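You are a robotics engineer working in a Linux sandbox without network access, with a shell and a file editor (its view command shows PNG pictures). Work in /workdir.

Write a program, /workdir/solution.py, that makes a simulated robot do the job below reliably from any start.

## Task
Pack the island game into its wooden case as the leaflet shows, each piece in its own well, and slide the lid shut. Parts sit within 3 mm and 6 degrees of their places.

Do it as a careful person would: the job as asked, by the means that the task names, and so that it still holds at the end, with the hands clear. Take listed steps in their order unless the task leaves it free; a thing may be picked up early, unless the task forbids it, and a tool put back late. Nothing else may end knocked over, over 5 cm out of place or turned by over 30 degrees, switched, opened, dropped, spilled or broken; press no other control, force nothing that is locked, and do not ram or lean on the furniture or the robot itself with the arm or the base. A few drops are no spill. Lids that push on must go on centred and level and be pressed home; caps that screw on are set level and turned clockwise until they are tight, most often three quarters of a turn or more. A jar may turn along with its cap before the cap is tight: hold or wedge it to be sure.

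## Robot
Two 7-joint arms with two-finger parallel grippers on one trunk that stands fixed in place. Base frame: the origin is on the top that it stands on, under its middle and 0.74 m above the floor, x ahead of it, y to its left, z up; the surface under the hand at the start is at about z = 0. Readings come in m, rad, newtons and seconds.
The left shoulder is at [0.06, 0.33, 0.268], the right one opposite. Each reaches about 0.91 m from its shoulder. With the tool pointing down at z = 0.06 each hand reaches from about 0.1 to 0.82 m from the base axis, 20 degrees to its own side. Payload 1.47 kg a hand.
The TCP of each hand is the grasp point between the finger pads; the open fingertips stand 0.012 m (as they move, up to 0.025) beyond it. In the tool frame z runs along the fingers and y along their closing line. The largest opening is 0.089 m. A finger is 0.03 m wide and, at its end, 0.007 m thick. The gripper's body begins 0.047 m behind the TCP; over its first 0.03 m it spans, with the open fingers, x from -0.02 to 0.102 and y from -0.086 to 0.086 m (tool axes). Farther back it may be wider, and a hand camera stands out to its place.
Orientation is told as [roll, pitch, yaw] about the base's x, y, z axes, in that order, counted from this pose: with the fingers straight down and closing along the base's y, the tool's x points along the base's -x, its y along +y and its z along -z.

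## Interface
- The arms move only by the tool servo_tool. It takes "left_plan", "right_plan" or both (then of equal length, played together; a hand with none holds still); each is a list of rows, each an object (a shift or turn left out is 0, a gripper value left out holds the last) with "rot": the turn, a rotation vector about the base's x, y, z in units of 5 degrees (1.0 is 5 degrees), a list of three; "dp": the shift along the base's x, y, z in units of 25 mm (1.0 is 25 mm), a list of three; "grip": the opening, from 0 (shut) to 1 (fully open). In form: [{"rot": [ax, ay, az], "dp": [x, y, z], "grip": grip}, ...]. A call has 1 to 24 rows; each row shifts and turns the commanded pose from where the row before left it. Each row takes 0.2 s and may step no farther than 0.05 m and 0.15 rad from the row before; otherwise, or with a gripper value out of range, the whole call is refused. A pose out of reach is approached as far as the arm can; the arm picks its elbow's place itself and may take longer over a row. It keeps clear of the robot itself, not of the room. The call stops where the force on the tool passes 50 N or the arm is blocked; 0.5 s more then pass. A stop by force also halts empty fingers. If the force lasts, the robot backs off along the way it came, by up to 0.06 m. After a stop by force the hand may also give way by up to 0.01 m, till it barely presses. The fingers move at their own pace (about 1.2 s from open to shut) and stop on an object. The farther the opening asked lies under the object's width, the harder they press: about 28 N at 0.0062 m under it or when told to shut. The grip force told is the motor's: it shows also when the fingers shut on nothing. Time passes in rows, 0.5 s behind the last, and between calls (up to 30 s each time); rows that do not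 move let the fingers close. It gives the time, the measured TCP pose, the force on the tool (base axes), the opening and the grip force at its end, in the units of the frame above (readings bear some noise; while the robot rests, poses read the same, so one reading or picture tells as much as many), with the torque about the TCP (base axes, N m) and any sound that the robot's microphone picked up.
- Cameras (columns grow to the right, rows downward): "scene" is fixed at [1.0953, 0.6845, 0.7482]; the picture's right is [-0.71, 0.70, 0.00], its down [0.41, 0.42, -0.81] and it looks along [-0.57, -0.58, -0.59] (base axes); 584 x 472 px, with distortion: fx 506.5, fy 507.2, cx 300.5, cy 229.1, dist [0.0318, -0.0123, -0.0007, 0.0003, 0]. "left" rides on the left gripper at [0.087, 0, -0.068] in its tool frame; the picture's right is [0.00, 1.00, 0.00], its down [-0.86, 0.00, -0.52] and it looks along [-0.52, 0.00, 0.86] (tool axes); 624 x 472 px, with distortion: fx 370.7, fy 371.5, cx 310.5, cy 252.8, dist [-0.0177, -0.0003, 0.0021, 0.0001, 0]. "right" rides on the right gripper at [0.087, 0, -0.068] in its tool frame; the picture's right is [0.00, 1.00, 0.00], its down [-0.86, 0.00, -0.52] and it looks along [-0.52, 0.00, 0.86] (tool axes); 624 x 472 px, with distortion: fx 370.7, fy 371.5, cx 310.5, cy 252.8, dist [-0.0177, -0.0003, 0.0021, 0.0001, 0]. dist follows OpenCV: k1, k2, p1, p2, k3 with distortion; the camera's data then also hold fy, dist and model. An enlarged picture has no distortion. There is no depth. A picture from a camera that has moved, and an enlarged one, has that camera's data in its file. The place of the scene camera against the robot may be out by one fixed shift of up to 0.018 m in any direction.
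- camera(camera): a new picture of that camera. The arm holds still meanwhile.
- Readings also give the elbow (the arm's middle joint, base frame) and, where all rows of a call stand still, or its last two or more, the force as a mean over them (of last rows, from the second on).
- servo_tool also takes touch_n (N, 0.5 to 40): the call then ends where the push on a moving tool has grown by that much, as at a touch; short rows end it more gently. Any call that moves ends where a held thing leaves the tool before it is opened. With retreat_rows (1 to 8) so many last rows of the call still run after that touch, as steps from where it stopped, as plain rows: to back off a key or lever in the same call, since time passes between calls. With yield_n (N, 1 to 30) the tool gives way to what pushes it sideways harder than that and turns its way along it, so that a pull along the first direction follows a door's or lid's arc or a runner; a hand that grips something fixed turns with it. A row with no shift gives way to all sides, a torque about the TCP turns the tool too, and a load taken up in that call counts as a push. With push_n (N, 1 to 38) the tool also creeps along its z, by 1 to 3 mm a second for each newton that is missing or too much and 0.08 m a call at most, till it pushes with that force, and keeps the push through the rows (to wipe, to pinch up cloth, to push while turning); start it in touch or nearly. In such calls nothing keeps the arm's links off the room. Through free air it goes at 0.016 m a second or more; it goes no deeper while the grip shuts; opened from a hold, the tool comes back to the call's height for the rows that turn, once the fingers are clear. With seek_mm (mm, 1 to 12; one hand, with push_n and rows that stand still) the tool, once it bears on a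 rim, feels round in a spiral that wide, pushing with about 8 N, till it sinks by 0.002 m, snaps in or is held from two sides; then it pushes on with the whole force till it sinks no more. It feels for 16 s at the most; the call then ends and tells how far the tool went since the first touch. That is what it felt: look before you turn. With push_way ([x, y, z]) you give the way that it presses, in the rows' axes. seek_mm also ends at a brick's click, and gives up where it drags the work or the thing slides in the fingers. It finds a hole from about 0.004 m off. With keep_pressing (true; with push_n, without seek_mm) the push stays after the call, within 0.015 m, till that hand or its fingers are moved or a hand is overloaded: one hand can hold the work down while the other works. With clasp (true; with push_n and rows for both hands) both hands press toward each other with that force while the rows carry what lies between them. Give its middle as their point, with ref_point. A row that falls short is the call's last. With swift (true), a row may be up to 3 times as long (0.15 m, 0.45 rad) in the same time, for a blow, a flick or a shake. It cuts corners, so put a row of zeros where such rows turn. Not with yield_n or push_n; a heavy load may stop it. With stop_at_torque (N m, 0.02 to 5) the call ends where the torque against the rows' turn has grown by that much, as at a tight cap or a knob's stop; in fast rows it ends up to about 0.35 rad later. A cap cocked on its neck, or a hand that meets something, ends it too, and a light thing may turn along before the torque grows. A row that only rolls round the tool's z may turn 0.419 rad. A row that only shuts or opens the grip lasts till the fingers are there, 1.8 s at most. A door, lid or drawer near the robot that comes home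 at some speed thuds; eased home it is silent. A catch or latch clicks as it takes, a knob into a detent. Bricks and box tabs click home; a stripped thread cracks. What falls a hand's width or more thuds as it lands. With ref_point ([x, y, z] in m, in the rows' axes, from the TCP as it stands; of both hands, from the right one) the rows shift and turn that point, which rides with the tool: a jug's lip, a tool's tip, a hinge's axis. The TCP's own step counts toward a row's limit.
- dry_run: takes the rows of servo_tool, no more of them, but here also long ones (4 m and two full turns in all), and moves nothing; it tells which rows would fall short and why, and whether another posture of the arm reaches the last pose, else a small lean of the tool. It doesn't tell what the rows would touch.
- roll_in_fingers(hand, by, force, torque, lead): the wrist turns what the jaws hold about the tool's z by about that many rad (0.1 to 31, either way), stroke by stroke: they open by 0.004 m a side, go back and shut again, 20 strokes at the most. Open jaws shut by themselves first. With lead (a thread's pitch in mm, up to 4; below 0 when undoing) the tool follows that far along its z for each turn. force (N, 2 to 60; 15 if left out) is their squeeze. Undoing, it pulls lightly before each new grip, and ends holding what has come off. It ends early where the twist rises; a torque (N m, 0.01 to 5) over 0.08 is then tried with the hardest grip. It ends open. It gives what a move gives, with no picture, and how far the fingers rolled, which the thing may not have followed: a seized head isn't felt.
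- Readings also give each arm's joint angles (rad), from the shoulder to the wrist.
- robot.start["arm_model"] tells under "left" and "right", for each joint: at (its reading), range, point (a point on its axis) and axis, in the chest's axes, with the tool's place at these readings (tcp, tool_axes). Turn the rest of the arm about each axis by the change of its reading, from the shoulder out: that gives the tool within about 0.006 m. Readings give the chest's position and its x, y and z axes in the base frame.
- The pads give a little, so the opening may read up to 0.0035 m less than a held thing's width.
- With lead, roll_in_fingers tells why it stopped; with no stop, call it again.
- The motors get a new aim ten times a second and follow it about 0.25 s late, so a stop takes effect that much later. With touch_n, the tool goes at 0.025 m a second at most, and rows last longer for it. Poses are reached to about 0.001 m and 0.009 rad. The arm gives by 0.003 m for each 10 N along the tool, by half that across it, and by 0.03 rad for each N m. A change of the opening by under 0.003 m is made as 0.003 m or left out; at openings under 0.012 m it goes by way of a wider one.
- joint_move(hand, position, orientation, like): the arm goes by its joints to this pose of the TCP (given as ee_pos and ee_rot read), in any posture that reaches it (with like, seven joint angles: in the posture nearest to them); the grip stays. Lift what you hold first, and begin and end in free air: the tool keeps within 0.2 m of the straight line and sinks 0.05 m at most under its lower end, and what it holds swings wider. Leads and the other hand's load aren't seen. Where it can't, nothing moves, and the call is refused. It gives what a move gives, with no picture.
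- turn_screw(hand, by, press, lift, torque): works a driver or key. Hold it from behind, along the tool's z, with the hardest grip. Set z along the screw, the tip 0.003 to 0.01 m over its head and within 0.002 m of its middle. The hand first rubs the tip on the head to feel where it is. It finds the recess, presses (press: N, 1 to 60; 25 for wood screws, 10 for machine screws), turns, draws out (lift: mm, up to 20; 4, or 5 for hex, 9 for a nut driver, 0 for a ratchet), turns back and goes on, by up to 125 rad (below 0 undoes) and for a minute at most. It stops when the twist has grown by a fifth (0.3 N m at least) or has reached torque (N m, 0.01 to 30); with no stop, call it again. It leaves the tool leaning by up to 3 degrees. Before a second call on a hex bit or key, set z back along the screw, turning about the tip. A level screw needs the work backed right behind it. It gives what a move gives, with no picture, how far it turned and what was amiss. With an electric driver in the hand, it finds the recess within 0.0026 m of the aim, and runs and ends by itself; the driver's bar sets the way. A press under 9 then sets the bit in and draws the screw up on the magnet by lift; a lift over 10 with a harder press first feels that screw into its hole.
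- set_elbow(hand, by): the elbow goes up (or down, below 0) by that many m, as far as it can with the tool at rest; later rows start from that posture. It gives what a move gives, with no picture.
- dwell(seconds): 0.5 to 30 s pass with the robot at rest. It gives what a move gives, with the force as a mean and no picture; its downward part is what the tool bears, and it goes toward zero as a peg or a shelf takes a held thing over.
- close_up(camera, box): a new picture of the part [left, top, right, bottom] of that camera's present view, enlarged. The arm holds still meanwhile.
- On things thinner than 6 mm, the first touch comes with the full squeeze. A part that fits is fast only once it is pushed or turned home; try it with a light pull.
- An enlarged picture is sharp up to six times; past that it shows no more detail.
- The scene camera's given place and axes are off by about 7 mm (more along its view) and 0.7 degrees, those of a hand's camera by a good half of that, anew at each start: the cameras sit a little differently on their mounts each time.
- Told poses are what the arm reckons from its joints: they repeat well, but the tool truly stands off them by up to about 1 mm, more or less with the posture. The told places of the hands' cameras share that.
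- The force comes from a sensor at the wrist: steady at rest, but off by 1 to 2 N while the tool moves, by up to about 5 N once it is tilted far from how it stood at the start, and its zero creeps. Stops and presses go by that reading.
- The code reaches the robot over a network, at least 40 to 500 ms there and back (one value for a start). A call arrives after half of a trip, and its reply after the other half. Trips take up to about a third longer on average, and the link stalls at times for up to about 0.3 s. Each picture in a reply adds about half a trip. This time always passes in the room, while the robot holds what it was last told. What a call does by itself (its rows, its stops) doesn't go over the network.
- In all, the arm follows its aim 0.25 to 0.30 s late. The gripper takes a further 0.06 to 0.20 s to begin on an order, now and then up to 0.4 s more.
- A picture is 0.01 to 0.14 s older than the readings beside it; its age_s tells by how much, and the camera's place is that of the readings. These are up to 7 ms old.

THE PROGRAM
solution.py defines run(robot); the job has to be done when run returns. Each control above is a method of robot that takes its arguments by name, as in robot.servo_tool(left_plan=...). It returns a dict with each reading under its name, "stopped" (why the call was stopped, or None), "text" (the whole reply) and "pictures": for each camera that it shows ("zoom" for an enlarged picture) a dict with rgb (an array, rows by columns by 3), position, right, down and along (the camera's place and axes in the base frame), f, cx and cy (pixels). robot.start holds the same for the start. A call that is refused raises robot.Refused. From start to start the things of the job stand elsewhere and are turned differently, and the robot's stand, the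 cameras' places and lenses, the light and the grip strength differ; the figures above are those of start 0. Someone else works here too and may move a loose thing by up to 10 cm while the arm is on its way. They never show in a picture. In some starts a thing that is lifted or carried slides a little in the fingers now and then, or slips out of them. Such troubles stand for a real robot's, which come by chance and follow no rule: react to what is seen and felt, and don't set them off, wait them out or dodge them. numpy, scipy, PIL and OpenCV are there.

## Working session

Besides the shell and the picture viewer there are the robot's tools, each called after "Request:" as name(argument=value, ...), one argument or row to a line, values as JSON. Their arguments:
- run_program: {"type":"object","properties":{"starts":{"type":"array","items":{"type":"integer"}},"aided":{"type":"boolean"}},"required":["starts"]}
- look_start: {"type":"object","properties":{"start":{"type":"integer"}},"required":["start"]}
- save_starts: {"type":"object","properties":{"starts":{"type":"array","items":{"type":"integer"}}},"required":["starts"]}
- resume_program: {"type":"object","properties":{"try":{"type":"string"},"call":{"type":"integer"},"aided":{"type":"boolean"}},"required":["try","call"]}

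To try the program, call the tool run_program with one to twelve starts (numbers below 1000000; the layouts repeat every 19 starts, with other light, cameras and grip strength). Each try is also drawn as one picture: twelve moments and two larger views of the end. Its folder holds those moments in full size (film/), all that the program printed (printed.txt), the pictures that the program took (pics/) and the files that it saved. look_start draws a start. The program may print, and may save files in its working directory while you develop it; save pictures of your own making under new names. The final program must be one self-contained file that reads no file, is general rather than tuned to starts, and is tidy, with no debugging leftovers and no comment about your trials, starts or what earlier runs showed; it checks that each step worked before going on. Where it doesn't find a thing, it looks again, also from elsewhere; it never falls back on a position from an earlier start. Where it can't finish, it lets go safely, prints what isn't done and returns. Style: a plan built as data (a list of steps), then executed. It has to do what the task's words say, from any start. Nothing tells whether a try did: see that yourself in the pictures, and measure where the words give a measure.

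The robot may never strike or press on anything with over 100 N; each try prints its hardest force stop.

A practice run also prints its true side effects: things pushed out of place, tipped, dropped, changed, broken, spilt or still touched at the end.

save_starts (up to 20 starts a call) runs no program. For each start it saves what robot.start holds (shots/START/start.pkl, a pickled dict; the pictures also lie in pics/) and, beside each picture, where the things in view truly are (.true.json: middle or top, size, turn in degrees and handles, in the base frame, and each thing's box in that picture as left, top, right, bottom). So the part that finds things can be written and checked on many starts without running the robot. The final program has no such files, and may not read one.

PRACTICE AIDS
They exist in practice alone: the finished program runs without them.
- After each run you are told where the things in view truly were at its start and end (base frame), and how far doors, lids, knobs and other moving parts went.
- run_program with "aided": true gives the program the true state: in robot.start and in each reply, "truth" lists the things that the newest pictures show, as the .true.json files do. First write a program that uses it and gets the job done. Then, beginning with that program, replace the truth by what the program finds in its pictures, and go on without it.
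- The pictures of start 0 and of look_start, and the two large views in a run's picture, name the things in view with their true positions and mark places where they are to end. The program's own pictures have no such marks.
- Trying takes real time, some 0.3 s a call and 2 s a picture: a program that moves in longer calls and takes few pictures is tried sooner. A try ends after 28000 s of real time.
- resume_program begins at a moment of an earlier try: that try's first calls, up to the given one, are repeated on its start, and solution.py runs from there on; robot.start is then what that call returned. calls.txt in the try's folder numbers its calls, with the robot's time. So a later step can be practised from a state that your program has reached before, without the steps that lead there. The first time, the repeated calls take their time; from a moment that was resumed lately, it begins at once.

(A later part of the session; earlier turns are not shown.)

```bash
cd /workdir && sed -n 1000,1480p solution.py
```

```text
    """One arm with its gripper and camera; readings is shared and always holds the robot's last reply."""

    def __init__(self, robot, name, readings):
        self.robot, self.name, self.readings = robot, name, readings
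        self.arm = Arm(robot.start, name)
        self.side = np.sign(self.arm.shoulder[1])
        self.parking = shift(480, 450 * self.side, 260) @ turn("z", 180) @ DOWN
        self.mount, self.gains = np.eye(4), np.ones(3)
        self.offsets = [0.0]            # where along the tool's y the camera has seen the middle of held things
        self.aim = self.pose
        self.load = None

    @property
    def pose(self):
        rotation = Rotation.from_euler("xyz", self.readings[self.name + "_ee_rot"]).as_matrix()
        return rigid(rotation, 1000 * np.array(self.readings[self.name + "_ee_pos"])) @ DOWN

    @property
    def gap(self):
        return 1000 * self.readings[self.name + "_finger_gap"]

    @property
    def joints(self):
        return np.array(self.readings[self.name + "_joint angles"])

    def fingers(self):
        return [block.at(self.pose) for block in finger_blocks(self.gap)]

    def servo(self, rows, **options):
        """Play the rows; returns why they were cut short, if they were."""
        for first in range(0, len(rows), 24):
            self.readings.update(self.robot.servo_tool(**{self.name + "_plan": rows[first:first + 24]}, **options))
            if self.readings["stopped"]:
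                break
        if self.readings["stopped"] or "push_n" in options or not near(self.pose, self.aim, 5, 2):
            self.aim = self.pose
        return self.readings["stopped"]

    def move(self, goal, step=25.0, **options):
        """Go straight to goal, by step a row."""
        twist, self.aim = twist_to(self.aim, goal), goal
        count = int(max(np.linalg.norm(twist[:3]) / step, np.linalg.norm(twist[3:]) / 0.1)) + 1
        row = {"dp": (twist[:3] / count / 25).tolist(), "rot": (np.degrees(twist[3:]) / count / 5).tolist()}
        return self.servo([row] * count, **options)

    def set_gap(self, gap):
        self.servo([{"grip": float(np.clip(gap / OPEN, 0, 1))}])

    def jump(self, goal, joints):
        """Go to goal by the joints, in shorter legs if the robot refuses that; tells whether it got there."""
        orientation = Rotation.from_matrix((goal @ DOWN)[:3, :3]).as_euler("xyz")
        try:
            self.readings.update(self.robot.joint_move(hand=self.name, position=(goal[:3, 3] / 1000).tolist(),
                                                       orientation=orientation.tolist(), like=joints.tolist()))
            self.aim = goal if near(self.pose, goal, 5, 2) and not self.readings["stopped"] else self.pose
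        except self.robot.Refused:
            if abs(joints - self.joints).max() > 0.9:
                halfway = (self.joints + joints) / 2
                above = goal[2, 3] - self.arm.layout(joints)[0][2, 3]
                return self.jump(shift(z=above / 2) @ self.arm.layout(halfway)[0], halfway) and self.jump(goal, joints)
            self.move(goal)
        return near(self.pose, goal, 6, 2) and not self.readings["stopped"]

    def view(self):
        picture = self.robot.camera(camera=self.name)["pictures"][self.name]
        return View(picture, self.mount, self.fingers(), self.gains)


def gaze(point, distance, yaw, slant):
    """The tool's pose from which its camera looks at a point, slant degrees from straight down."""
    attitude = turn("z", yaw) @ turn("y", CAMERA_SLANT - slant) @ DOWN @ CAMERA
    return rigid(attitude[:3, :3], point) @ shift(z=-distance) @ inverse(CAMERA)


def tool_yaw(pose):
    return np.degrees(np.arctan2(-pose[0, 1], pose[1, 1]))


# ------------------------------------------------------------ world and grips

Grip = namedtuple("Grip", "pose width opening")         # pose: the tool in the thing's frame
Load = namedtuple("Load", "name pose width origin")     # pose: the thing in the tool's frame
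RELEASE = 3.5                                           # how much wider than a piece the fingers open in the case
PLAYS = np.array([RELEASE, 8, 16])                      # the same on the way to it, as far as there is room
BIG_GRIPS = {
    "case": [Grip(turn("z", side) @ shift(0, 81, 28 + finger_reach(8)) @ turn("z", flip) @ DOWN, 8, 20)
             for side in (0, 180) for flip in (0, 180)],
    "lid": [Grip(shift(108.5, 0, LID_THICKNESS + above + finger_reach(14)) @ turn("z", 90) @ DOWN, 14, opening)
            for above, opening in ((2, 36), (2, 20), (6, 24), (10, 24))],
}


class World:
    """Where the things were last seen; the packed pieces count as parts of the case."""

    def __init__(self):
        self.poses, self.shapes, self.packed = {}, dict(SHAPES), set()
        self.lost = {}                  # the last known poses of things that have to be searched for
        self.failed_grips = []

    @property
    def case(self):
        return self.poses["case"] if "case" in self.poses else self.lost["case"]

    def note_lost(self, name):
        if name in self.poses:
            self.lost[name] = self.poses.pop(name)

    def note_packed(self, name):
        self.packed.add(name)
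        self.shapes["case"] = CaseShape(self.packed)
        del self.poses[name]

    def note_loose(self, name):
        self.packed.remove(name)
        self.shapes["case"] = CaseShape(self.packed)
        self.poses[name] = self.seat(name)

    def walls(self, *left_out):
        return [solid.at(pose) for name, pose in self.poses.items() if name not in left_out
                for solid in self.shapes[name].solids]

    def floors(self, *left_out, sunk=0.0):
        return [floor.at(shift(z=-sunk) @ pose) for name, pose in self.poses.items() if name not in left_out
                for floor in self.shapes[name].floors]

    def pieces(self):
        """The room that each piece takes up, loose or packed."""
        poses = {**self.poses, **{name: self.seat(name) for name in self.packed}}
        return {name: SHAPES[name].solids[0].at(poses[name]) for name in WELLS if name in poses}

    def screens(self, name):
        return self.walls(name) + self.floors(name, sunk=1.0)

    def clearances(self, points, *left_out):
        """How far the points keep from the table and from each part of each thing."""
        solids = self.walls(*left_out) + self.floors(*left_out)
        return np.array([points[:, 2].min(), *(solid.distance(points).min() for solid in solids)])

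    def crowding(self, tools, gap, name, wanted=3.0):
        """How badly the hand lacks the wanted clearance at each of these poses; infinite where it does not fit."""
        points = hand_points(gap) @ tools[:, :3, :3].transpose(0, 2, 1) + tools[:, None, :3, 3]
        low, high = points.min(0) - wanted, points.max(0) + wanted
        clearances = [points[..., 2].min(1)]
        for solid in self.walls(name) + self.floors(name):
            corners = solid.corners()
            close = ((low < corners.max(0)) & (high > corners.min(0))).all(1)
            if close.any():
                clearances.append(solid.distance(points[:, close]).min(1))
        lack = np.maximum(wanted - np.array(clearances), 0)
        return np.where(lack.max(0) > wanted + 0.5, np.inf, (lack ** 2).sum(0))

    def hindrance(self, tools, gap, name):
        """The crowding at these parallel poses and on the way out of them, and more where a grip has failed."""
        costs = self.crowding(tools, gap, name)
        if lean(tools[0] @ DOWN) > 6:
            costs += self.crowding(shift(*20 * way_out(tools[0])) @ tools, gap, name)
        for failed in self.failed_grips:
            if near(tools[0], failed, 60, 20):
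                costs += 3 * np.maximum(8 - np.linalg.norm(tools[:, :3, 3] - failed[:3, 3], axis=1), 0)
        return costs

    def free_spots(self, name):
        """The roomiest places on the floors of the trays, where a piece can be set down."""
        spots = []
        for tray in (tray for tray in ("right tray", "left tray") if tray in self.poses):
            places = apply(self.poses[tray], grid(range(-100, 101, 10), range(-100, 101, 10), [5]))
            room = np.min([wall.distance(places + 10 * UP) for wall in self.walls(name)], axis=0)
            for _ in range(3):
                if room.max() > np.linalg.norm(SHAPES[name].size) / 2 + 5:
                    spots.append(places[room.argmax()])
                    room[np.linalg.norm(places - spots[-1], axis=1) < 70] = 0
        return spots

    def resting_poses(self, name, tilt):
        """Poses in which a piece can be set down with that tilt, turned so that it is easy to take it on from there."""
        shape, poses = SHAPES[name], []
        for attitude, yaw in itertools.product(shape.attitudes + shape.doubles[1:2] * shape.round, range(0, 360, 30)):
            pose = turn("z", yaw) @ attitude
            handy = tilt or any(abs(wrap(heading(pose @ twin) - heading(self.seat(name)))) < 95 for twin in shape.twins)
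            if handy and abs(lean(pose) - tilt) < 1 and pose[0, 2] > -0.1:
                poses.append(shift(z=-shape.bottom(pose)) @ pose)
        return [shift(*spot) @ pose for spot in self.free_spots(name) for pose in poses]

    def neighbours(self, name):
        """The pieces, loose or packed, that lie within a finger's width of this one, nearest first."""
        points = apply(self.poses[name], SHAPES[name].marks["at"])
        gaps = {other: solid.distance(points).min() for other, solid in self.pieces().items() if other != name}
        return sorted((other for other in gaps if gaps[other] < 20), key=gaps.get)

    def strokes(self, name):
        """A level shift that draws the top of a piece into the open, and poses of the closed fingers for it."""
        points, walls = apply(self.poses[name], SHAPES[name].spots["at"]), self.walls(name)
        top = points[points[:, 2] > points[:, 2].max() - 2].mean(0)
        ways, below = level(oval(20), 0), np.r_[top[:2], points[:, 2].mean()]
        room = [np.min([wall.distance(below + part * ways) for wall in walls], axis=0) for part in (0.3, 0.6, 1.0)]
        way = ways[np.sum(room, axis=0).argmax()]
        choices = grid(range(-90, 91, 15), (0, -15, 15), (0, -10, 10))
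        tools = np.array([shift(*top) @ turn("z", 180 + swing) @ turn("x", tilt) @ DOWN @ shift(x, 0, -finger_reach(0))
                          for swing, tilt, x in choices])
        costs = abs(choices) @ [0.02, 0.2, 0.3]
        costs += self.crowding(tools, 0, name) + self.crowding(shift(*way) @ tools, 0, name)
        return way, [tools[number] for number in np.argsort(costs) if costs[number] < np.inf]

    def big_grips(self, name):
        """The grips on the case or the lid that there is room for, each with its cost."""
        for grip in BIG_GRIPS[name]:
            tool = self.poses[name] @ grip.pose
            points = apply(tool, hand_points(grip.opening))
            cost = self.hindrance(tool[None], grip.opening, name)[0] + 2 * grip.pose[2, 3] - grip.opening / 5
            if cost < np.inf and all(piece.distance(points).min() > 1 for piece in self.pieces().values()):
                yield cost, grip

    def rest_height(self, name, pose):
        """The height of the thing's origin if it lay, turned as in pose, on what is under it."""
        if name not in WELLS:
            return 17.0 if name == "lid" else 0.0
        column = level(np.tile(pose[:2, 3], (40, 1)), 0) + np.arange(0.5, 40)[:, None] * UP
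        ground = max([0, *(np.ceil(column[floor.holds(column), 2]).max(initial=0) for floor in self.floors())])
        return ground + pose[2, 3] - SHAPES[name].bottom(pose)

    def seat(self, name):
        """The pose of a piece that sits in its well."""
        return self.case @ seat_in_case(name)

    def is_seated(self, name, pose):
        seat, twins = self.seat(name), SHAPES[name].twins
        if SHAPES[name].round:
            return near(pose, seat, 2.5, 180) and lean(pose) < 5
        return any(near(pose @ twin, seat, 2.5, 5) for twin in twins)

    def shows_seated(self, name, views):
        basis = freedom(0.6, 0.6, 3, 2, 2, 2)
        fit = refine(views, SHAPES[name], self.seat(name), basis, self.screens(name))
        return merit(fit) > SHAPES[name].proof and self.is_seated(name, fit.pose)

    def lid_place(self, short, lift=0.6):
        """The pose of the lid in line with its grooves, short of shut by that much."""
        return self.case @ shift(3.5 + short, 0, LEDGE + lift)

    def lid_shortfall(self):
        """How far the lid has yet to slide; infinite if its nose is not in line with the grooves."""
        nose = inverse(self.lid_place(0) @ LID_NOSE) @ self.poses["lid"] @ LID_NOSE
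        x, y, z = nose[:3, 3]
        return x if abs(y) < 6 and abs(z) < 7 and abs(heading(nose)) < 5 else np.inf

    def is_possible(self, name, pose):
        """Whether a piece could lie there: neither sunk into the table or the insert, nor in another piece's place."""
        points = apply(pose, SHAPES[name].marks["at"]) + 4 * UP
        sunk = in_insert(apply(inverse(self.case), points)).mean() > 0.12 or points[:, 2].min() < 0
        taken = any(solid.holds(pose[:3, 3]) for other, solid in self.pieces().items() if other != name)
        return not taken and (not sunk or near(pose, self.seat(name), 3, 180))

    def is_in_sight(self, name, view):
        """Whether the view would show enough of a thing to tell if it is still there."""
        contour = Contour(view, self.shapes[name], self.poses[name], self.screens(name))
        return len(contour.pixels) > (0.35 if name in WELLS else 0.0) * contour.possible

    def detect(self, name, view, attitudes=None, allowed=WORKSPACE.holds, slack=0.0):
        """Fits of a thing, best first: lying in any of the attitudes, or without them upright and not in the case."""
        shape = self.shapes[name]
        return detect(view, shape, attitudes or shape.attitudes[:1], lambda pose: self.rest_height(name, pose),
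                      allowed, self.walls(name) if attitudes else self.screens(name), slack)

    def refit(self, name, views, pose, spread, flat):
        """Fit a thing that may be off from pose by spread, if flat only along the table."""
        angle = np.degrees(min(2 * spread / SHAPES[name].size.max(), 0.2))
        tilt = () if flat else (spread, angle, angle)
        return refine(views, self.shapes[name], pose, freedom(spread, spread, *tilt, yaw=angle), self.screens(name))

    def track(self, name, views, spread=3.0):
        """Follow a thing near where it was last seen; returns the merit of the fit, or 0 if it is not there."""
        fit = self.refit(name, views, self.poses[name], spread, flat=name != "lid")
        if not is_sure(fit):
            return 0.0
        self.poses[name] = fit.pose
        return merit(fit)

    def locate(self, name, views, guess):
        """Work out from views from several sides how a thing lies near guess; tells whether it is there."""
        def worth(fit):
            possible = name not in WELLS or self.is_possible(name, fit.pose)
            return merit(fit) if possible and len(fit.matches) > 1 else 0.0

        shape, blocks, middle = SHAPES[name], self.screens(name), guess[:3, 3]
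        nearby = Block(middle - 35, middle + 35).holds
        guesses = [guess] + [fit.pose for view in views for fit in self.detect(name, view, shape.attitudes, nearby)[:2]]
        fits = [self.refit(name, views, pose, 4.0 if name in WELLS else 12.0, False) for pose in guesses]
        if name in WELLS and max(map(worth, fits)) < 0.8:
            fits += tumble(views, shape, middle, blocks)
        fit = max(fits, key=worth)
        pose = by_print(views, shape, fit.pose, blocks, shape.doubles)
        fit = max(fit._replace(pose=pose), self.refit(name, views, pose, 2.0, False), key=worth)
        if worth(fit) < shape.proof:
            return False
        pose = fit.pose
        if shape.round:
            pose = pose @ turn("z", np.degrees(np.arctan2(-pose[2, 0], pose[2, 1])))
        if name != "lid" and near(pose, levelled(pose), 1, 200 / shape.size.max()):
            pose = levelled(pose)
            if abs(pose[2, 3] - self.rest_height(name, pose)) < 2.5:
                pose[2, 3] = self.rest_height(name, pose)
        self.poses[name] = pose
        return True


def levelled(pose):
    """The pose with the axis that is nearest to the vertical set upright."""
    axis = pose[:3, abs(pose[2, :3]).argmax()]
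    normal = np.cross(axis * np.sign(axis[2]), UP)
    return nudge(pose, np.r_[0, 0, 0, unit(normal) * np.arcsin(np.linalg.norm(normal))])


def way_out(tool):
    """The direction nearest to straight up that leads along the fingers' pads."""
    return unit(UP - tool[:3, 1] * tool[2, 1])


@functools.lru_cache(maxsize=None)
def piece_grips(shape):
    """For each direction from which a piece can be pinched: its width, tool poses in its frame and their costs."""
    grips, places = [], grid((0, -4.5, 4.5, -10, 10, -16, 16, -23, 23), np.arange(7, -30, -1.5))
    for (frame, width, patch), tilt, flip in itertools.product(shape.pinches, range(0, 360, 15), (0, 180)):
        axes = turn("y", tilt) @ DOWN @ turn("z", flip)
        x, _, z = apply(inverse(axes), patch).T
        firm = [(offset, bite) for offset, bite in places
                for held in [(abs(x - offset) < 13.5) & (bite - 36 < z) & (z < bite - 2.5)]
                if held.any() and np.hypot(x[held].std(), z[held].std()) > 3.5]
        if firm:
            tools = [frame @ axes @ shift(offset, 0, bite - finger_reach(width)) for offset, bite in firm]
            grips.append((width, np.array(tools), np.array([(7 - bite + abs(offset)) / 2 for offset, bite in firm])))
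    return grips


def choose_grip(world, name, goals, reachable):
    """The best grip that takes a piece from where it lies to one of the goals, and that goal; None if there is none.

    Of the piece's like poses, the one that the grip refers to is noted in the world.
    """
    starts, grips = [world.poses[name] @ twin for twin in SHAPES[name].twins], piece_grips(SHAPES[name])

    @functools.lru_cache(maxsize=None)
    def taking(way, start):
        """For each tool pose of that way, the cost of taking the piece and the best opening for it."""
        width, tools, costs = grips[way]
        tools, openings = starts[start] @ tools, np.minimum(width + PLAYS, OPEN)
        tightest = costs + world.hindrance(tools, openings[0], name)
        if tightest.min() == np.inf or not reachable(tools[tightest.argmin()]):
            return costs + np.inf, None
        costs = np.array([tightest, *(costs + world.hindrance(tools, gap, name) for gap in openings[1:])])
        costs += (PLAYS.max() - PLAYS[:, None]) / 2
        return costs.min(0), openings[costs.argmin(0)]

    def approaches(poses, way):
        tools = [pose @ grips[way][1][0] for pose in poses]
        return [(number, tool_yaw(tool), lean(tool @ DOWN)) for number, tool in enumerate(tools) if tool[2, 2] < -0.4]

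    trips = [apart(starts[0], goal)[0] for goal in goals]
    options = [((abs(wrap(yaw - 180)) + abs(wrap(yaw - first_yaw))) / 60 + (tilt + first_tilt) / 15 + trips[goal] / 100,
                way, start, goal) for way in range(len(grips))
               for (start, first_yaw, first_tilt), (goal, yaw, tilt)
               in itertools.product(approaches(starts, way), approaches(goals, way))]
    best, least, patience = None, np.inf, 60
    for awkwardness, way, start, goal in sorted(options):
        patience -= best is not None
        if awkwardness > least or patience < -len(goals):
            break
        (width, tools, _), (costs, openings) = grips[way], taking(way, start)
        if awkwardness + costs.min() < least:
            costs = awkwardness + costs + world.hindrance(goals[goal] @ tools, width + RELEASE, name)
            choice = costs.argmin()
            if costs[choice] < least and reachable(goals[goal] @ tools[choice]):
                best, least = (starts[start], Grip(tools[choice], width, openings[choice]), goals[goal]), costs[choice]
    if best is None:
        return None
    world.poses[name] = best[0]
    return best[1:]


# ----------------------------------------------------------------------- job

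FREE = 76.0                                          # height above which the way is clear
MIDDLE = np.array([480.0, 0.0, 0.0])                 # where both hands reach well
SWIVELS = (0.0, -0.3, 0.3, -0.6, 0.6, -0.9, 0.9)
LIFTS = {"case": (10, 28, 45, 62), "lid": (72, 110, 150)}
LID_CLEAR, LID_ENTERED, LID_FED = 246, 226, 190      # how far the lid has yet to slide at these stages


class Worker:
    """Both hands and what they know: getting about, looking, taking and putting down."""

    def __init__(self, robot):
        readings = dict(robot.start)
        self.hands = self.left, self.right = [Hand(robot, name, readings) for name in ("left", "right")]
        self.world = World()
        self.poses = self.world.poses

    # Getting about

    def other(self, hand):
        return self.left if hand is self.right else self.right

    def nearer_hand(self, point):
        return self.left if point[1] > 80 else self.right

    def room(self, hand, joints, other_joints):
        """How far the arm keeps from the leaflet and, less margins, from the other arm and the things below."""
        tool, balls = hand.arm.layout(joints)
        arm, other = hand.arm, self.other(hand).arm
        gaps = [(cdist(balls, other.layout(other_joints)[1]) - arm.radii[:, None] - other.radii).min() - 30,
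                (balls[:, 2] - arm.radii)[arm.carriers < 6].min() - FREE]
        if "leaflet" in self.poses:
            card = SHAPES["leaflet"].solids[0].at(self.poses["leaflet"])
            gaps += [(card.distance(balls) - arm.radii).min(), card.distance(apply(tool, hand_points(OPEN))).min()]
        return min(gaps)

    def posture(self, hand, poses, start=None):
        """Joint angles for the first pose that leave room at all the poses, or None.

        With start, also on the way from those angles.  Without, it is for a plan: the other arm
        counts as parked, and the margins are wider.
        """
        other = self.other(hand)
        other_joints = other.arm.solve(other.parking) if start is None else other.joints
        best, (most, margin) = None, (14.0, 0.2) if start is None else (5.0, 0.08)
        for swivel in SWIVELS:
            postures = [hand.arm.solve(pose, swivel, margin) for pose in poses]
            if all(joints is not None for joints in postures) and np.ptp(postures, axis=0).max() < 2:
                way = [] if start is None else np.linspace(start, postures[0], 9)[2:-1]
                room = min(self.room(hand, joints, other_joints) for joints in [*way, *postures])
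                if room > most:
                    best, most = postures[0], room + 2
                if most > 35:
                    break
        return best

    def reaches(self, hand, tool):
        return self.posture(hand, [shift(z=80) @ tool, tool]) is not None

    def lowest(self, hand, tool):
        """The height of the lowest point of the hand and its load, with the hand at tool."""
        points = [hand_points(round(hand.gap))]
        if hand.load:
            points += [solid.at(hand.load.pose).corners() for solid in SHAPES[hand.load.name].solids]
        return apply(tool, np.vstack(points))[:, 2].min()

    def raised(self, hand, tool, height=FREE):
        """The pose straight above tool at which the hand and its load are in free air."""
        return shift(z=max(0.0, height - self.lowest(hand, tool))) @ tool

    def travel(self, hand, goal, *ahead):
        """Go to goal without sagging on the way, in a posture that also suits the poses ahead."""
        joints = self.posture(hand, [goal, *ahead], hand.joints)
        if joints is None:
            raise Trouble(f"the {hand.name} hand has no clear way")
        heights = [self.lowest(hand, hand.arm.layout(on_way)[0]) for on_way in np.linspace(hand.joints, joints, 12)]
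        sag = min(heights[0], heights[-1], FREE) - min(heights)
        hop = shift(z=sag if sag > 3 else 0)
        if sag > 3:
            hand.move(hop @ hand.aim)
        arrived = hand.jump(hop @ goal, joints)
        self.check_load(hand)
        if not arrived:
            raise Trouble(f"the {hand.name} hand did not get where it should")
        if sag > 3:
            hand.move(goal)

    def rise(self, hand):
        goal = self.raised(hand, hand.pose)
        if not near(goal, hand.pose, 3, 1):
            hand.move(goal, step=18)
        self.check_load(hand)

    def park(self, hand):
        if not near(hand.pose, hand.parking, 10, 5):
            self.rise(hand)
            self.travel(hand, hand.parking)

    def engage(self, hand):
        """Make way for this hand."""
        if not self.other(hand).load:
```

```bash
cd /workdir && sed -n 1480,1820p solution.py
```

```text
        if not self.other(hand).load:
            self.park(self.other(hand))
        self.rise(hand)

    # Looking

    def look(self, hand, point, distance, yaw=180, slant=20):
        """A view of the point from about that side, or from as near to it as the arm gets."""
        self.engage(hand)
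        for swing, tip in sorted(grid((0, -20, 20, -45, 45), (0, -15, 15, -30)).tolist(), key=np.linalg.norm):
            goal = self.raised(hand, gaze(point, distance, yaw + swing, slant + tip), FREE + 15)
            if self.posture(hand, [goal], hand.joints) is not None:
                if not near(hand.pose, goal, 5, 2):
                    self.travel(hand, goal)
                break
        if not hand.load and hand.gap < OPEN - 5:
            hand.set_gap(OPEN)
        return hand.view()

    def looker(self, point):
        """The hand to look at a point with: one that holds a piece, one that holds nothing big, or the nearer."""
        for hand in self.hands:
            if hand.load:
                return hand if hand.load.name in WELLS else self.other(hand)
        return self.nearer_hand(point)

    def vantages(self, last):
        """Wide views, first of the place where a thing was last seen, then of the whole table."""
        spots = [] if last is None else [last[:3, 3] * [1, 1, 0]]
        spots += sorted((MIDDLE + [0, y, 0] for y in (0, -320, 380)),
                        key=lambda spot: 0 if last is None else abs(spot[1] - last[1, 3]))
        for yaw, slant, distance in ((180, 12, 340), (110, 32, 380), (250, 32, 380)):
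            for spot in spots:
                yield self.look(self.looker(spot), spot, distance, yaw, slant)

    def inspect(self, name, guess):
        """Look closely from three sides at what may be the thing, however it lies; tells whether it is."""
        point, distance, views = guess[:3, 3], 170 + SHAPES[name].size.max() / 2, []
        for yaw in (90, 270, 180):
            eyes = {slant: (gaze(point, distance, yaw, slant) @ CAMERA)[:3, 3] for slant in (32, 22, 12, 2)}
            slant = next((slant for slant, eye in eyes.items() if name not in WELLS
                          or not any(wall.hides(point - 6 * UP, eye) for wall in self.world.walls(name))), 10)
            views.append(self.look(self.looker(point), point, distance, yaw, slant))
        return self.world.locate(name, views, guess)

    def find(self, name):
        """Search for a thing that is not where it was, from one place after another, getting ever less choosy."""
        def untried(places):
            far = [np.linalg.norm(places - pose[:3, 3], axis=-1) > 25 for pose in rejected]
            return np.all([WORKSPACE.holds(places), ~LEAFLET_STAND.at(self.poses["leaflet"]).holds(places), *far], 0)

        self.world.note_lost(name)
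        rejected = [solid.pose for other, solid in self.world.pieces().items() if SHAPES[other] is SHAPES[name]]
        fits = []
        for number, view in enumerate(self.vantages(self.world.lost.get(name))):
            fits += self.world.detect(name, view, SHAPES[name].attitudes, untried)
            for _ in range(2):
                fit = max((fit for fit in fits if untried(fit.pose[:3, 3])), key=merit, default=None)
                if fit and merit(fit) > max(0.55 - 0.04 * number, 0.33):
                    if self.inspect(name, fit.pose):
                        return
                    rejected.append(fit.pose)
        raise Trouble(f"the {name} is nowhere to be seen")

    def spot(self, name, view, slack=0.0):
        """Note where the view shows the thing standing upright; tells whether it does."""
        for fit in self.world.detect(name, view, slack=slack)[:1]:
            if merit(fit) > 0.62 and fit.edges > 0.58:
                self.poses[name] = fit.pose
                self.read_print(name, view)
                return True
        return False

    def read_print(self, name, view):
        """Tell by its print which way a thing faces."""
        shape, pose = SHAPES[name], self.poses[name]
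        doubles = [double for double in shape.doubles if lean(pose @ double @ inverse(pose)) < 20]
        self.poses[name] = by_print([view], shape, pose, self.world.screens(name), doubles)

    def follow(self, name, view):
        """Bring a thing's pose up to date; tells whether it had stayed in its place."""
        before = self.poses[name]
        if self.world.track(name, [view]):
            return near(before, self.poses[name], 6, 180 if SHAPES[name].round else 12)
        if name != "case" or not self.spot(name, view):
            self.find(name)
        return False

    def glance(self, name):
        """Look whether a thing is still in its place, and search for it if not; tells whether it was."""
        if name not in self.poses:
            self.find(name)
            return False
        point = self.poses[name][:3, 3]
        distance, yaw, slant = (210, 200, 38) if name in WELLS else (280, 180, 20)
        view = self.look(self.looker(point), point, distance, yaw, slant)
        stayed = self.follow(name, view)
        if stayed and name in WELLS:
            self.read_print(name, view)
            neighbours = [other for other in WELLS if other != name and other in self.poses
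                          and near(self.poses[other], self.poses[name], 125, 180)
                          and view.sees(self.poses[other][None, :3, 3], self.world.walls(other), 50)[0]]
            stayed = self.world.track(name, [view]) > 0.66
            return stayed and all(self.world.track(other, [view]) for other in neighbours)
        return stayed

    def examine(self, name):
        """Find out exactly how a thing lies."""
        if name not in self.poses or not self.inspect(name, self.poses[name]):
            self.find(name)

    def survey(self, side, names):
        """Find the tray on one side and the named things there."""
        hand, tray = getattr(self, side), side + " tray"
        missing = [tray, *names]
        for distance, yaw, slant in ((430, 180, 10), (350, 180, 36), (380, 130, 36), (380, 230, 36)):
            middle = self.poses.get(tray, shift(MIDDLE[0], self.poses["case"][1, 3] + 320 * hand.side))[:3, 3]
            view = self.look(hand, middle, distance, yaw, slant)
            for name in [name for name in names if name in missing]:
                if (name in self.poses and self.world.track(name, [view]) > 0.6
                        or self.spot(name, view, slack=3.0 * (name == "lid"))):
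                    missing.remove(name)
            if tray in missing:
                pose, clearness = find_tray(view, middle, self.world.walls(tray))
                if clearness > 0.68:
                    self.poses[tray] = pose
                    missing.remove(tray)
            if not missing:
                break
        for name in names:
            if name in missing:
                self.examine(name)
            elif name in WELLS and lean(self.poses[name]) < 1:
                self.poses[name][2, 3] = self.world.rest_height(name, self.poses[name])

    def take_stock(self, known):
        """See where the trays and the loose things are by now, other than the known one."""
        loose = [name for name in [*WELLS, "lid"] if name in self.poses and name != known]
        for hand in self.hands:
            self.survey(hand.name, [name for name in loose if self.nearer_hand(self.poses[name][:3, 3]) is hand])

    # Taking and putting down

    def take(self, hand, name, grip):
        """Close the fingers on a thing, looking before each move whether it is still there."""
        self.engage(hand)
        tool = self.poses[name] @ grip.pose
        lead_in = shift(*20 * way_out(tool))
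        self.travel(hand, self.raised(hand, lead_in @ tool, FREE + 12), tool)
        hand.set_gap(grip.opening)
        view = hand.view()
        if self.world.is_in_sight(name, view) and not self.follow(name, view):
            raise Trouble(f"the {name} has moved")
        tool = self.poses[name] @ grip.pose @ shift(y=-np.median(hand.offsets))
        hand.move(self.raised(hand, lead_in @ tool, FREE + 4))
        if hand.move(lead_in @ tool, touch_n=5) is None:
            hand.move(tool, touch_n=4)
        if not near(hand.pose, tool, 3.5, 2):
            self.world.failed_grips.append(tool)
            raise Trouble(f"something is in the way to the {name}")
        view = hand.view()
        if self.world.is_in_sight(name, view) and not (self.world.track(name, [view], 1.5)
                                                       and near(hand.pose, self.poses[name] @ grip.pose, 4, 20)):
            self.world.failed_grips.append(tool)
            raise Trouble(f"the {name} is not between the fingers")
        hand.set_gap(grip.width - 6 if name in WELLS else 0)
        if not -4 < hand.gap - grip.width < 2.5:
            hand.set_gap(max(grip.opening, hand.gap + RELEASE))
            self.world.failed_grips.append(tool)
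            raise Trouble(f"the fingers missed the {name}")
        self.world.failed_grips.clear()
        x, _, z = apply(inverse(hand.pose) @ self.poses[name] @ grip.pose, (0, 0, 0))
        hand.load = Load(name, shift(x, np.median(hand.offsets), z) @ inverse(grip.pose), hand.gap, self.poses[name])

    def check_load(self, hand):
        """Note where the held thing is, or that it is no longer held."""
        if hand.load:
            name, pose, width, _ = hand.load
            self.poses[name] = hand.pose @ pose
            if hand.gap < width - 3:
                hand.load = None
                self.world.note_lost(name)
                raise Trouble(f"the {name} slipped out of the fingers")

    def measure_load(self, hand, view):
        """See how the held thing sits between the fingers, where it may have slid and turned."""
        def fit_from(pose, *spreads):
            return refine([view], SHAPES[name], pose, freedom(*spreads, frame=tool), self.world.screens(name))

        self.check_load(hand)
        name, tool = hand.load.name, hand.pose
        steady, slid = fit_from(self.poses[name], 0.7, 0.3), fit_from(self.poses[name], 3, 0.3, 4, 0, 8)
        if max(steady.edges, slid.edges) < 0.85:
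            starts = [nudge(self.poses[name], np.r_[-drop * way_out(tool), np.radians(pitch) * tool[:3, 1]])
                      for drop, pitch in grid(range(0, 22, 3), (0, -7, 7, -14, 14))]
            slid = max(slid, *(fit_from(pose, 2, 0.3, 2, 0, 4) for pose in starts), key=merit)
            slid = max(slid, fit_from(slid.pose, 2, 0.3, 2, 0, 4), key=merit)
        aside = np.linalg.norm(np.cross((slid.pose - steady.pose)[:3, 3], unit(steady.pose[:3, 3] - view.eye)))
        moved = slid.edges > steady.edges + 0.12 and (aside > 1 or not near(slid.pose, steady.pose, 3, 3))
        fit = slid if moved or name not in WELLS else steady
        hand.load = hand.load._replace(pose=inverse(tool) @ fit.pose)
        self.poses[name] = fit.pose
        if name in WELLS and fit.edges > 0.8:
            hand.offsets.append(hand.load.pose[1, 3])

    def release(self, hand, by):
        self.check_load(hand)
        hand.set_gap(hand.gap + by)
        hand.load = None

    def put_down(self, hand, goal):
        """Lower the held thing from free air onto its goal and let go of it."""
        name, tool = hand.load.name, goal @ inverse(hand.load.pose)
        hand.move(shift(z=5) @ tool, touch_n=4)
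        if near(hand.pose, tool, 7, 3):
            hand.move(shift(z=-2) @ tool, step=1.5, touch_n=3)
        roomy = self.world.crowding(hand.pose[None], round(hand.gap + 10), name)[0] < np.inf
        self.release(hand, 10 if roomy else RELEASE)
        self.poses[name] = goal
        self.rise(hand)

    def abandon(self, hand):
        """Lower the held thing onto whatever lies under it and let go of it."""
        hand.move(shift(z=-self.lowest(hand, hand.pose) - 2) @ hand.pose, step=3, touch_n=3)
        self.release(hand, 10)
        self.rise(hand)

    def swing(self, hand, name, hold, goal):
        """Poses that lift a big thing, take it over goal and turn it there; None if the hand has no such way."""
        start = self.poses[name]
        outline = np.vstack([solid.frame() for solid in SHAPES[name].solids])
        short = wrap(heading(goal) - heading(start))
        for angle, lift in itertools.product((short, short - np.copysign(360, short)), LIFTS[name]):
            places = [(spot, 0) for spot in np.linspace(start[:2, 3], goal[:2, 3], 3)]
            places += [(goal[:2, 3], part) for part in np.linspace(0, angle, int(abs(angle) / 25) + 2)[1:]]
            poses = [shift(*spot, lift) @ turn("z", heading(start) + part) for spot, part in places]
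            tools = [pose @ inverse(hold) for pose in [start, *poses, goal]]
            if (all(self.world.clearances(apply(pose, outline), name)[1:].min() > 8 for pose in poses[1:])
                    and all(self.posture(hand, pair) is not None for pair in zip(tools, tools[1:]))):
                return poses
        return None

    def carry(self, name, hands, goal):
        """Take a big thing by the handiest grip and bring it over goal; returns the hand that holds it."""
        for hand in hands:
            plans = []
            for cost, grip in self.world.big_grips(name):
                poses = self.swing(hand, name, inverse(grip.pose), goal)
                if poses:
                    stretch = max(np.linalg.norm((pose @ grip.pose)[:2, 3] - hand.arm.shoulder[:2]) for pose in poses)
                    plans.append((stretch + 30 * len(poses) + 10 * cost, grip))
            if plans:
                self.take(hand, name, min(plans, key=lambda plan: plan[0])[1])
                self.bring(hand, goal)
                return hand
        raise Trouble(f"there is no way to carry the {name}")

    def hold_at(self, hand, pose):
        """Lift the held big thing to the pose, and again if it is seen to have slid down in the fingers."""
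        name = hand.load.name
        for _ in range(4):
            self.measure_load(hand, hand.view())
            tip = apply(inverse(hand.load.pose), (0, 0, finger_reach(hand.gap)))
            if tip[2] > 0.8 * SHAPES[name].size[2]:
                break
            if near(self.poses[name], pose, 5, 4):
                return
            if hand.move(pose @ inverse(hand.load.pose), step=8, touch_n=12):
                break
        self.abandon(hand)
        raise Trouble(f"the {name} does not stay in the fingers")

    def bring(self, hand, goal):
        """Bring the big thing that the hand holds over goal."""
        poses = self.swing(hand, hand.load.name, hand.load.pose, goal)
        if poses is None:
            raise Trouble(f"there is no way to carry the {hand.load.name}")
        self.hold_at(hand, poses[0])
        for pose in poses[1:]:
            self.travel(hand, pose @ inverse(hand.load.pose))
            self.hold_at(hand, pose)

    def hover(self, hand, goal):
        """Bring the held piece through free air over goal; returns the view from there."""
        self.engage(hand)
        tool = goal @ inverse(hand.load.pose)
        self.travel(hand, self.raised(hand, tool), tool)
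        view = hand.view()
        self.measure_load(hand, view)
        return view

    def lay(self, hand, goal):
        """Set the held piece down outside its well."""
        self.hover(hand, goal)
        hand.move(self.raised(hand, goal @ inverse(hand.load.pose), FREE - 6))
        self.put_down(hand, goal)

    def draw_out(self, name):
        """Draw a piece a little way towards more room, with the closed fingers resting lightly on it."""
        hand = self.nearer_hand(self.poses[name][:3, 3])
        way, tools = self.world.strokes(name)
        tool = next((tool for tool in tools if self.reaches(hand, tool)), None)
        if tool is None:
            raise Trouble(f"there is no way to take the {name}")
        self.engage(hand)
        self.travel(hand, self.raised(hand, tool, FREE + 12), tool)
        hand.set_gap(0)
        if hand.move(shift(z=6) @ tool, touch_n=4) is None:
            hand.move(shift(z=-4) @ tool, step=1, touch_n=2)
            hand.move(shift(*way) @ hand.pose, step=2, push_n=3)
        self.rise(hand)
        self.glance("case")


class Packer(Worker):
    """The steps of the job."""

    def __init__(self, robot):
        super().__init__(robot)
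        self.stand = None               # the pose of the case when it was last found to stand well
        self.handled = set()

    def find_leaflet(self):
        """Find the leaflet's stand between the shoulders, which the arms have to keep clear of."""
        starts = [shift(x, y) @ turn("z", yaw) for x, y, yaw in grid((200, 250), range(-160, 161, 40), (83, 97))]
        for yaw in (180, 160, 200, 140, 220):
            view = self.look(self.right, (250, 0, 90), 480, yaw, 45)
            fit = max((refine([view], SHAPES["leaflet"], start, freedom(15, 15, 6, 1, 1, 5)) for start in starts),
                      key=merit)
            if fit.edges > 0.72:
                self.poses["leaflet"] = fit.pose
                return
        raise Trouble("the leaflet is nowhere to be seen")

    def find_case(self):
        if not any(self.spot("case", view, slack=6.0) for view in self.vantages(None)):
            raise Trouble("the case is nowhere to be seen")

    def calibrate(self, side):
        """Work out how a hand's camera truly sits and sees colours, from four views of the case."""
        hand, fits = getattr(self, side), []
```

```bash
cd /workdir && sed -n 1820,2120p solution.py
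```

```text
        hand, fits = getattr(self, side), []
        for aside, distance, yaw in ((-30, 270, 90), (30, 270, 270), (-70, 200, 180), (70, 200, 180)):
            view = self.look(hand, self.poses["case"][:3, 3] + [0, aside, 30], distance, yaw, 26)
            fits.append(self.world.refit("case", [view], self.poses["case"], 6.0, False))
            if fits[-1].edges < 0.7:
                self.find_case()
                raise Trouble("the case has moved")
        mount, case, misfit = solve_mount([match for fit in fits for match in fit.matches], self.poses["case"])
        if misfit > 0.9:
            raise Trouble(f"the views of the {side} camera do not agree")
        hand.mount, self.poses["case"] = mount, case
        hand.gains = hand.gains * np.median([fit.matches[0][0].balance(fit.pose) for fit in fits], axis=0)

    def lid_trouble(self, pose):
        """How much room and reach would be missing for the packing and the lid if the case stood at pose."""
        lid_way = apply(pose, Block((-130, -125, 60), (370, 125, 100)).frame())
        far_well, handle = apply(pose, [(89, 0, 0), (360, 0, 0)])
        return (np.maximum(-self.world.clearances(lid_way, "case", "lid"), 0).max()
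                + sum(max(np.linalg.norm(point[:2] - hand.arm.shoulder[:2]) - 650, 0)
                      for hand, point in ((self.right, far_well), (self.left, handle), (self.left, pose[:3, 3]))))

    def arrange_case(self):
        """Stand the case between the trays with its open end to the left, where the lid has room to slide in."""
        def cost(pose):
            tight = np.maximum(10 - self.world.clearances(apply(pose, outline), "case")[1:], 0).max()
            return 10 * tight + self.lid_trouble(pose) + np.linalg.norm(pose[:3, 3] - MIDDLE) / 20

        if self.stand is not None and "case" in self.poses and near(self.poses["case"], self.stand, 15, 6):
            return
        if not self.glance("case") or self.stand is not None:
            self.take_stock("case")
        case, outline = self.poses["case"], Block((-120, -85, 3), (120, 85, 64)).frame()
        goal = min((shift(x, y) @ turn("z", 90) for x, y in grid(range(440, 521, 20), range(-140, 141, 7))), key=cost)
        if (lean(case) > 0.5 or case[2, 3] > 2 or abs(wrap(heading(case) - 90)) > 15
                or self.lid_trouble(case) > self.lid_trouble(goal) + 10):
            hand = self.left if case[1, 3] + goal[1, 3] > 0 else self.right
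            hand = self.carry("case", [hand, self.other(hand)], goal)
            self.put_down(hand, goal)
            if not self.glance("case"):
                raise Trouble("the case does not stand where it should")
        self.stand = self.poses["case"]

    def plan_move(self, name, seats):
        """A hand, a grip and a goal for a piece, and whether that is one of the seats; None if it cannot be taken.

        Where it cannot go straight to a seat, it goes to a tray: upright if possible, else on its side or upside down.
        """
        nearer = self.nearer_hand(self.poses[name][:3, 3])
        stages = [seats] + [self.world.resting_poses(name, tilt) for tilt in (0, 90, 180)]
        for goals, hand in itertools.product(stages, (nearer, self.other(nearer))):
            plan = choose_grip(self.world, name, goals, functools.partial(self.reaches, hand))
            if plan:
                return hand, *plan, goals is seats
        return None

    def make_room(self, name):
        """Set aside a neighbour that leaves no room to grip the piece, or else draw the piece into the open."""
        self.world.failed_grips.clear()
        for neighbour in self.world.neighbours(name):
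            packed = neighbour in self.world.packed
            if packed:
                self.world.note_loose(neighbour)
            plan = self.plan_move(neighbour, [])
            if plan:
                hand, grip, goal, _ = plan
                self.handled.add(neighbour)
                self.take(hand, neighbour, grip)
                self.lay(hand, goal)
                return
            if packed:
                self.world.note_packed(neighbour)
        self.draw_out(name)

    def insert(self, hand, twin, radius):
        """Lower the held piece into its well, trying all round at radius if it meets the rim; tells if it went in."""
        name = hand.load.name
        if not self.follow("case", self.hover(hand, self.world.seat(name) @ twin)):
            return False
        tool, rim = self.world.seat(name) @ twin @ inverse(hand.load.pose), INSERT_TOP - WELLS[name].floor
        if self.world.crowding((shift(z=2) @ tool)[None], round(hand.gap), name)[0] == np.inf:
            raise Trouble(f"the {name} has slid too far in the fingers")
        inward = self.poses["case"][:3, 1] * 2.5 * (WELLS[name].y < -40)
        hand.move(shift(*inward) @ self.raised(hand, tool, FREE - 6))
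        for x, y in [(0, 0), *oval(radius, sides=int(7 * radius))]:
            if hand.move(shift(x, y, rim + 2) @ tool, touch_n=4) is None:
                hand.move(shift(x, y, -1.5) @ tool, step=2, touch_n=3)
            self.check_load(hand)
            height = hand.pose[2, 3] - tool[2, 3]
            if rim + 1.5 <= height < rim + 4:       # the piece hangs lower in the fingers than it looked
                hand.load = hand.load._replace(pose=inverse(hand.pose) @ shift(z=rim - height) @ self.poses[name])
            if not rim - 4.5 < height < rim + 1.5:
                return height < rim
        return False

    def seat(self, hand, twin):
        """Put the held piece into its well and let go of it; tells whether it is then seen to sit there."""
        name = hand.load.name
        if not any(self.insert(hand, twin, radius) for radius in (0.9, 1.6, 0.9, 2.4)):
            raise Trouble(f"the {name} does not go into its well")
        self.release(hand, RELEASE)
        self.rise(hand)
        hand.set_gap(OPEN)
        view = hand.view()
        return self.follow("case", view) and self.world.shows_seated(name, [view])

    def advance(self, name):
        """Make one move that gets a piece nearer to sitting in its well; tells whether it is then seen there."""
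        plan = self.plan_move(name, [self.world.seat(name) @ twin for twin in SHAPES[name].twins])
        if plan is None or len(self.world.failed_grips) > 1:
            self.make_room(name)
            return False
        hand, grip, goal, final = plan
        self.take(hand, name, grip)
        if not final:
            self.lay(hand, goal)
        return final and self.seat(hand, inverse(self.world.seat(name)) @ goal)

    def pack(self, name):
        """Put a piece into its well, in several moves if it has fallen over; returns how many it took."""
        self.arrange_case()
        if name in self.handled or not self.glance(name):
            self.glance("case")
            self.examine(name)
            self.take_stock(name)
        self.handled.add(name)
        moves = 0
        while not self.world.is_seated(name, self.poses[name]):
            if moves == 6:
                raise Trouble(f"the {name} does not sit in its well")
            moves += 1
            if self.advance(name):
                break
            self.examine(name)
        self.world.note_packed(name)
        return moves

    def strays(self):
        """The pieces that fresh views do not show in their wells."""
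        self.glance("case")
        middle = apply(self.poses["case"], (0, 0, 30))
        views = [self.look(self.left, middle, 250, yaw, 25) for yaw in (120, 240)]
        if not all(self.follow("case", view) for view in views):
            raise Trouble("the case has moved")
        for name in list(self.world.packed):
            self.world.note_loose(name)
            if self.world.shows_seated(name, views):
                self.world.note_packed(name)
        return [name for name in WELLS if name not in self.world.packed]

    def review(self):
        """See that each piece still sits in its well, and put back any that does not."""
        if sum(self.pack(name) for name in self.strays()):
            raise Trouble("a piece had to be put back")

    def sight_lid(self, along):
        """See with the right camera, at that part of the case, how it stands to the held lid; returns the way to go."""
        case = self.poses["case"]
        view = self.look(self.right, apply(case, (along, 0, 50)), 320, heading(case), 42)
        self.measure_load(self.left, self.left.view())
        if not self.follow("case", view):
            raise Trouble("the case has moved")
        held = self.poses["lid"]
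        fits = (self.world.refit("lid", [view], held, spread, False) for spread in (3.0, 10.0, 1.5))
        seen = next((fit.pose for fit in fits if merit(fit) > 0.7), None)
        if seen is None:
            raise Trouble("the lid is not where the hand should hold it")
        self.poses["case"] = footprint(held @ LID_NOSE) @ inverse(footprint(seen @ LID_NOSE)) @ self.poses["case"]
        return self.world.lid_shortfall()

    def steer_lid(self, short, lift=0.6):
        """Move the held lid along the line of the grooves; tells whether it went freely."""
        stopped = self.left.move(self.world.lid_place(short, lift) @ inverse(self.left.load.pose), step=5, touch_n=2.5)
        self.check_load(self.left)
        return not stopped

    def slide_lid(self, distance, force):
        """Push the held lid along its grooves, with no more than that force."""
        self.left.move(shift(*-distance * self.world.case[:3, 0]) @ self.left.aim, step=5, touch_n=force)
        self.check_load(self.left)

    def enter_lid(self, aside):
        """Bring the held lid's nose into the mouth of the grooves, aiming that much aside; tells whether it went in."""
        self.steer_lid(LID_CLEAR - 6, 2.5)
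        self.sight_lid(110)
        self.poses["case"] = self.poses["case"] @ shift(y=aside)
        self.steer_lid(LID_CLEAR - 11, 2.5)
        self.steer_lid(LID_ENTERED - 6, 2.5)
        return self.world.lid_shortfall() < LID_ENTERED

    def feed_lid(self):
        """Bring the lid to the case's open end, unless it lies there, and feed its nose into the grooves."""
        if "lid" in self.handled or "lid" not in self.poses:
            self.examine("lid")
            self.glance("case")
        self.handled.add("lid")
        if self.world.lid_shortfall() < LID_ENTERED:
            self.take(self.left, "lid", BIG_GRIPS["lid"][0])
            self.steer_lid(self.world.lid_shortfall())
        else:
            self.arrange_case()
            self.examine("lid")
            self.carry("lid", [self.left], self.world.lid_place(LID_CLEAR, 3))
            self.sight_lid(110)
            if not any(self.enter_lid(aside) for aside in (0, 0.9, -0.9, 1.8, -1.8)):
                raise Trouble("the lid does not enter its grooves")
        if self.world.lid_shortfall() > LID_FED:
            if self.steer_lid(min(self.world.lid_shortfall(), LID_FED + 20)):
                self.steer_lid(LID_FED - 20)
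            if self.sight_lid(110) > LID_FED + 25:
                raise Trouble("the lid sticks in its grooves")

    def shut_lid(self):
        """Slide the lid up to the far wall, bit by bit, then let go of it and see that it is shut."""
        hand = self.left
        if not hand.load:
            self.feed_lid()
        for _ in range(12):
            short = self.sight_lid(-20)
            if not 0.8 < short < np.inf:
                break
            self.slide_lid(*((min(short - 5, 45), 4.5) if short > 9 else (short + 2, 2.5)))
        self.release(hand, 10)
        self.rise(hand)
        middle = apply(self.poses["case"], (-30, 0, LEDGE))
        views = [self.look(hand, middle, 260, heading(self.poses["case"]) + swing, 35) for swing in (0, 60)]
        if not (self.world.track("lid", views) and self.world.track("case", views, 7.0)
                and abs(self.world.lid_shortfall()) < 1.5):
            raise Trouble("the lid is not shut")

    def withdraw(self):
        """Park both hands, empty."""
        for hand in self.hands:
            if hand.load:
                self.abandon(hand)
            self.park(hand)

    def let_go(self):
        """Put whatever a hand holds back where it came from."""
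        for hand in (hand for hand in self.hands if hand.load):
            self.check_load(hand)
            name, origin = hand.load.name, hand.load.origin
            if name in WELLS:
                self.lay(hand, origin)
                continue
            self.park(self.other(hand))
            if name == "lid" and self.world.lid_shortfall() < LID_CLEAR:
                self.slide_lid(self.world.lid_shortfall() - LID_CLEAR, 8)
            self.bring(hand, origin)
            self.put_down(hand, origin)


# ---------------------------------------------------------------------- plan

Step = namedtuple("Step", "aim action arguments")
ATTEMPTS = 8

PLAN = [
    Step("find the leaflet", Packer.find_leaflet, ()),
    Step("find the case", Packer.find_case, ()),
    Step("check the right camera against the case", Packer.calibrate, ("right",)),
    Step("find the leaflet more exactly", Packer.find_leaflet, ()),
    Step("find the things on the right", Packer.survey,
         ("right", ("red box", "blue box", "green box", "yellow box", "teal deck", "orange deck", "sand timer",
                    "lighthouse", "first die"))),
    Step("check the left camera against the case", Packer.calibrate, ("left",)),
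    Step("find the things on the left", Packer.survey, ("left", ("lid", "coin pot", "second die"))),
    Step("stand the case so that the lid can slide in", Packer.arrange_case, ()),
    *[Step(f"put the {name} into its well", Packer.pack, (name,)) for name in WELLS],
    Step("see that all pieces sit in their wells", Packer.review, ()),
    Step("feed the lid into its grooves", Packer.feed_lid, ()),
    Step("slide the lid shut", Packer.shut_lid, ()),
    Step("take the hands away", Packer.withdraw, ()),
]
GIVING_UP = [
    Step("put back what is held", Packer.let_go, ()),
    Step("take the hands away", Packer.withdraw, ()),
]


def carry_out(packer, step):
    """Do one step, starting it afresh whatever goes wrong in it; tells whether it is done."""
    for attempt in range(ATTEMPTS):
        try:
            if attempt:
                packer.let_go()
            step.action(packer, *step.arguments)
            return True
        except Exception as trouble:
            print(f"Trying to {step.aim}: {trouble}.")
    return False


def run(robot):
    packer = Packer(robot)
    for number, step in enumerate(PLAN):
        if not carry_out(packer, step):
            for last_step in GIVING_UP:
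                carry_out(packer, last_step)
            print("Not done: " + "; ".join(left.aim for left in PLAN[number:]) + ".")
            return
    print("The game is packed and the lid is shut.")
```

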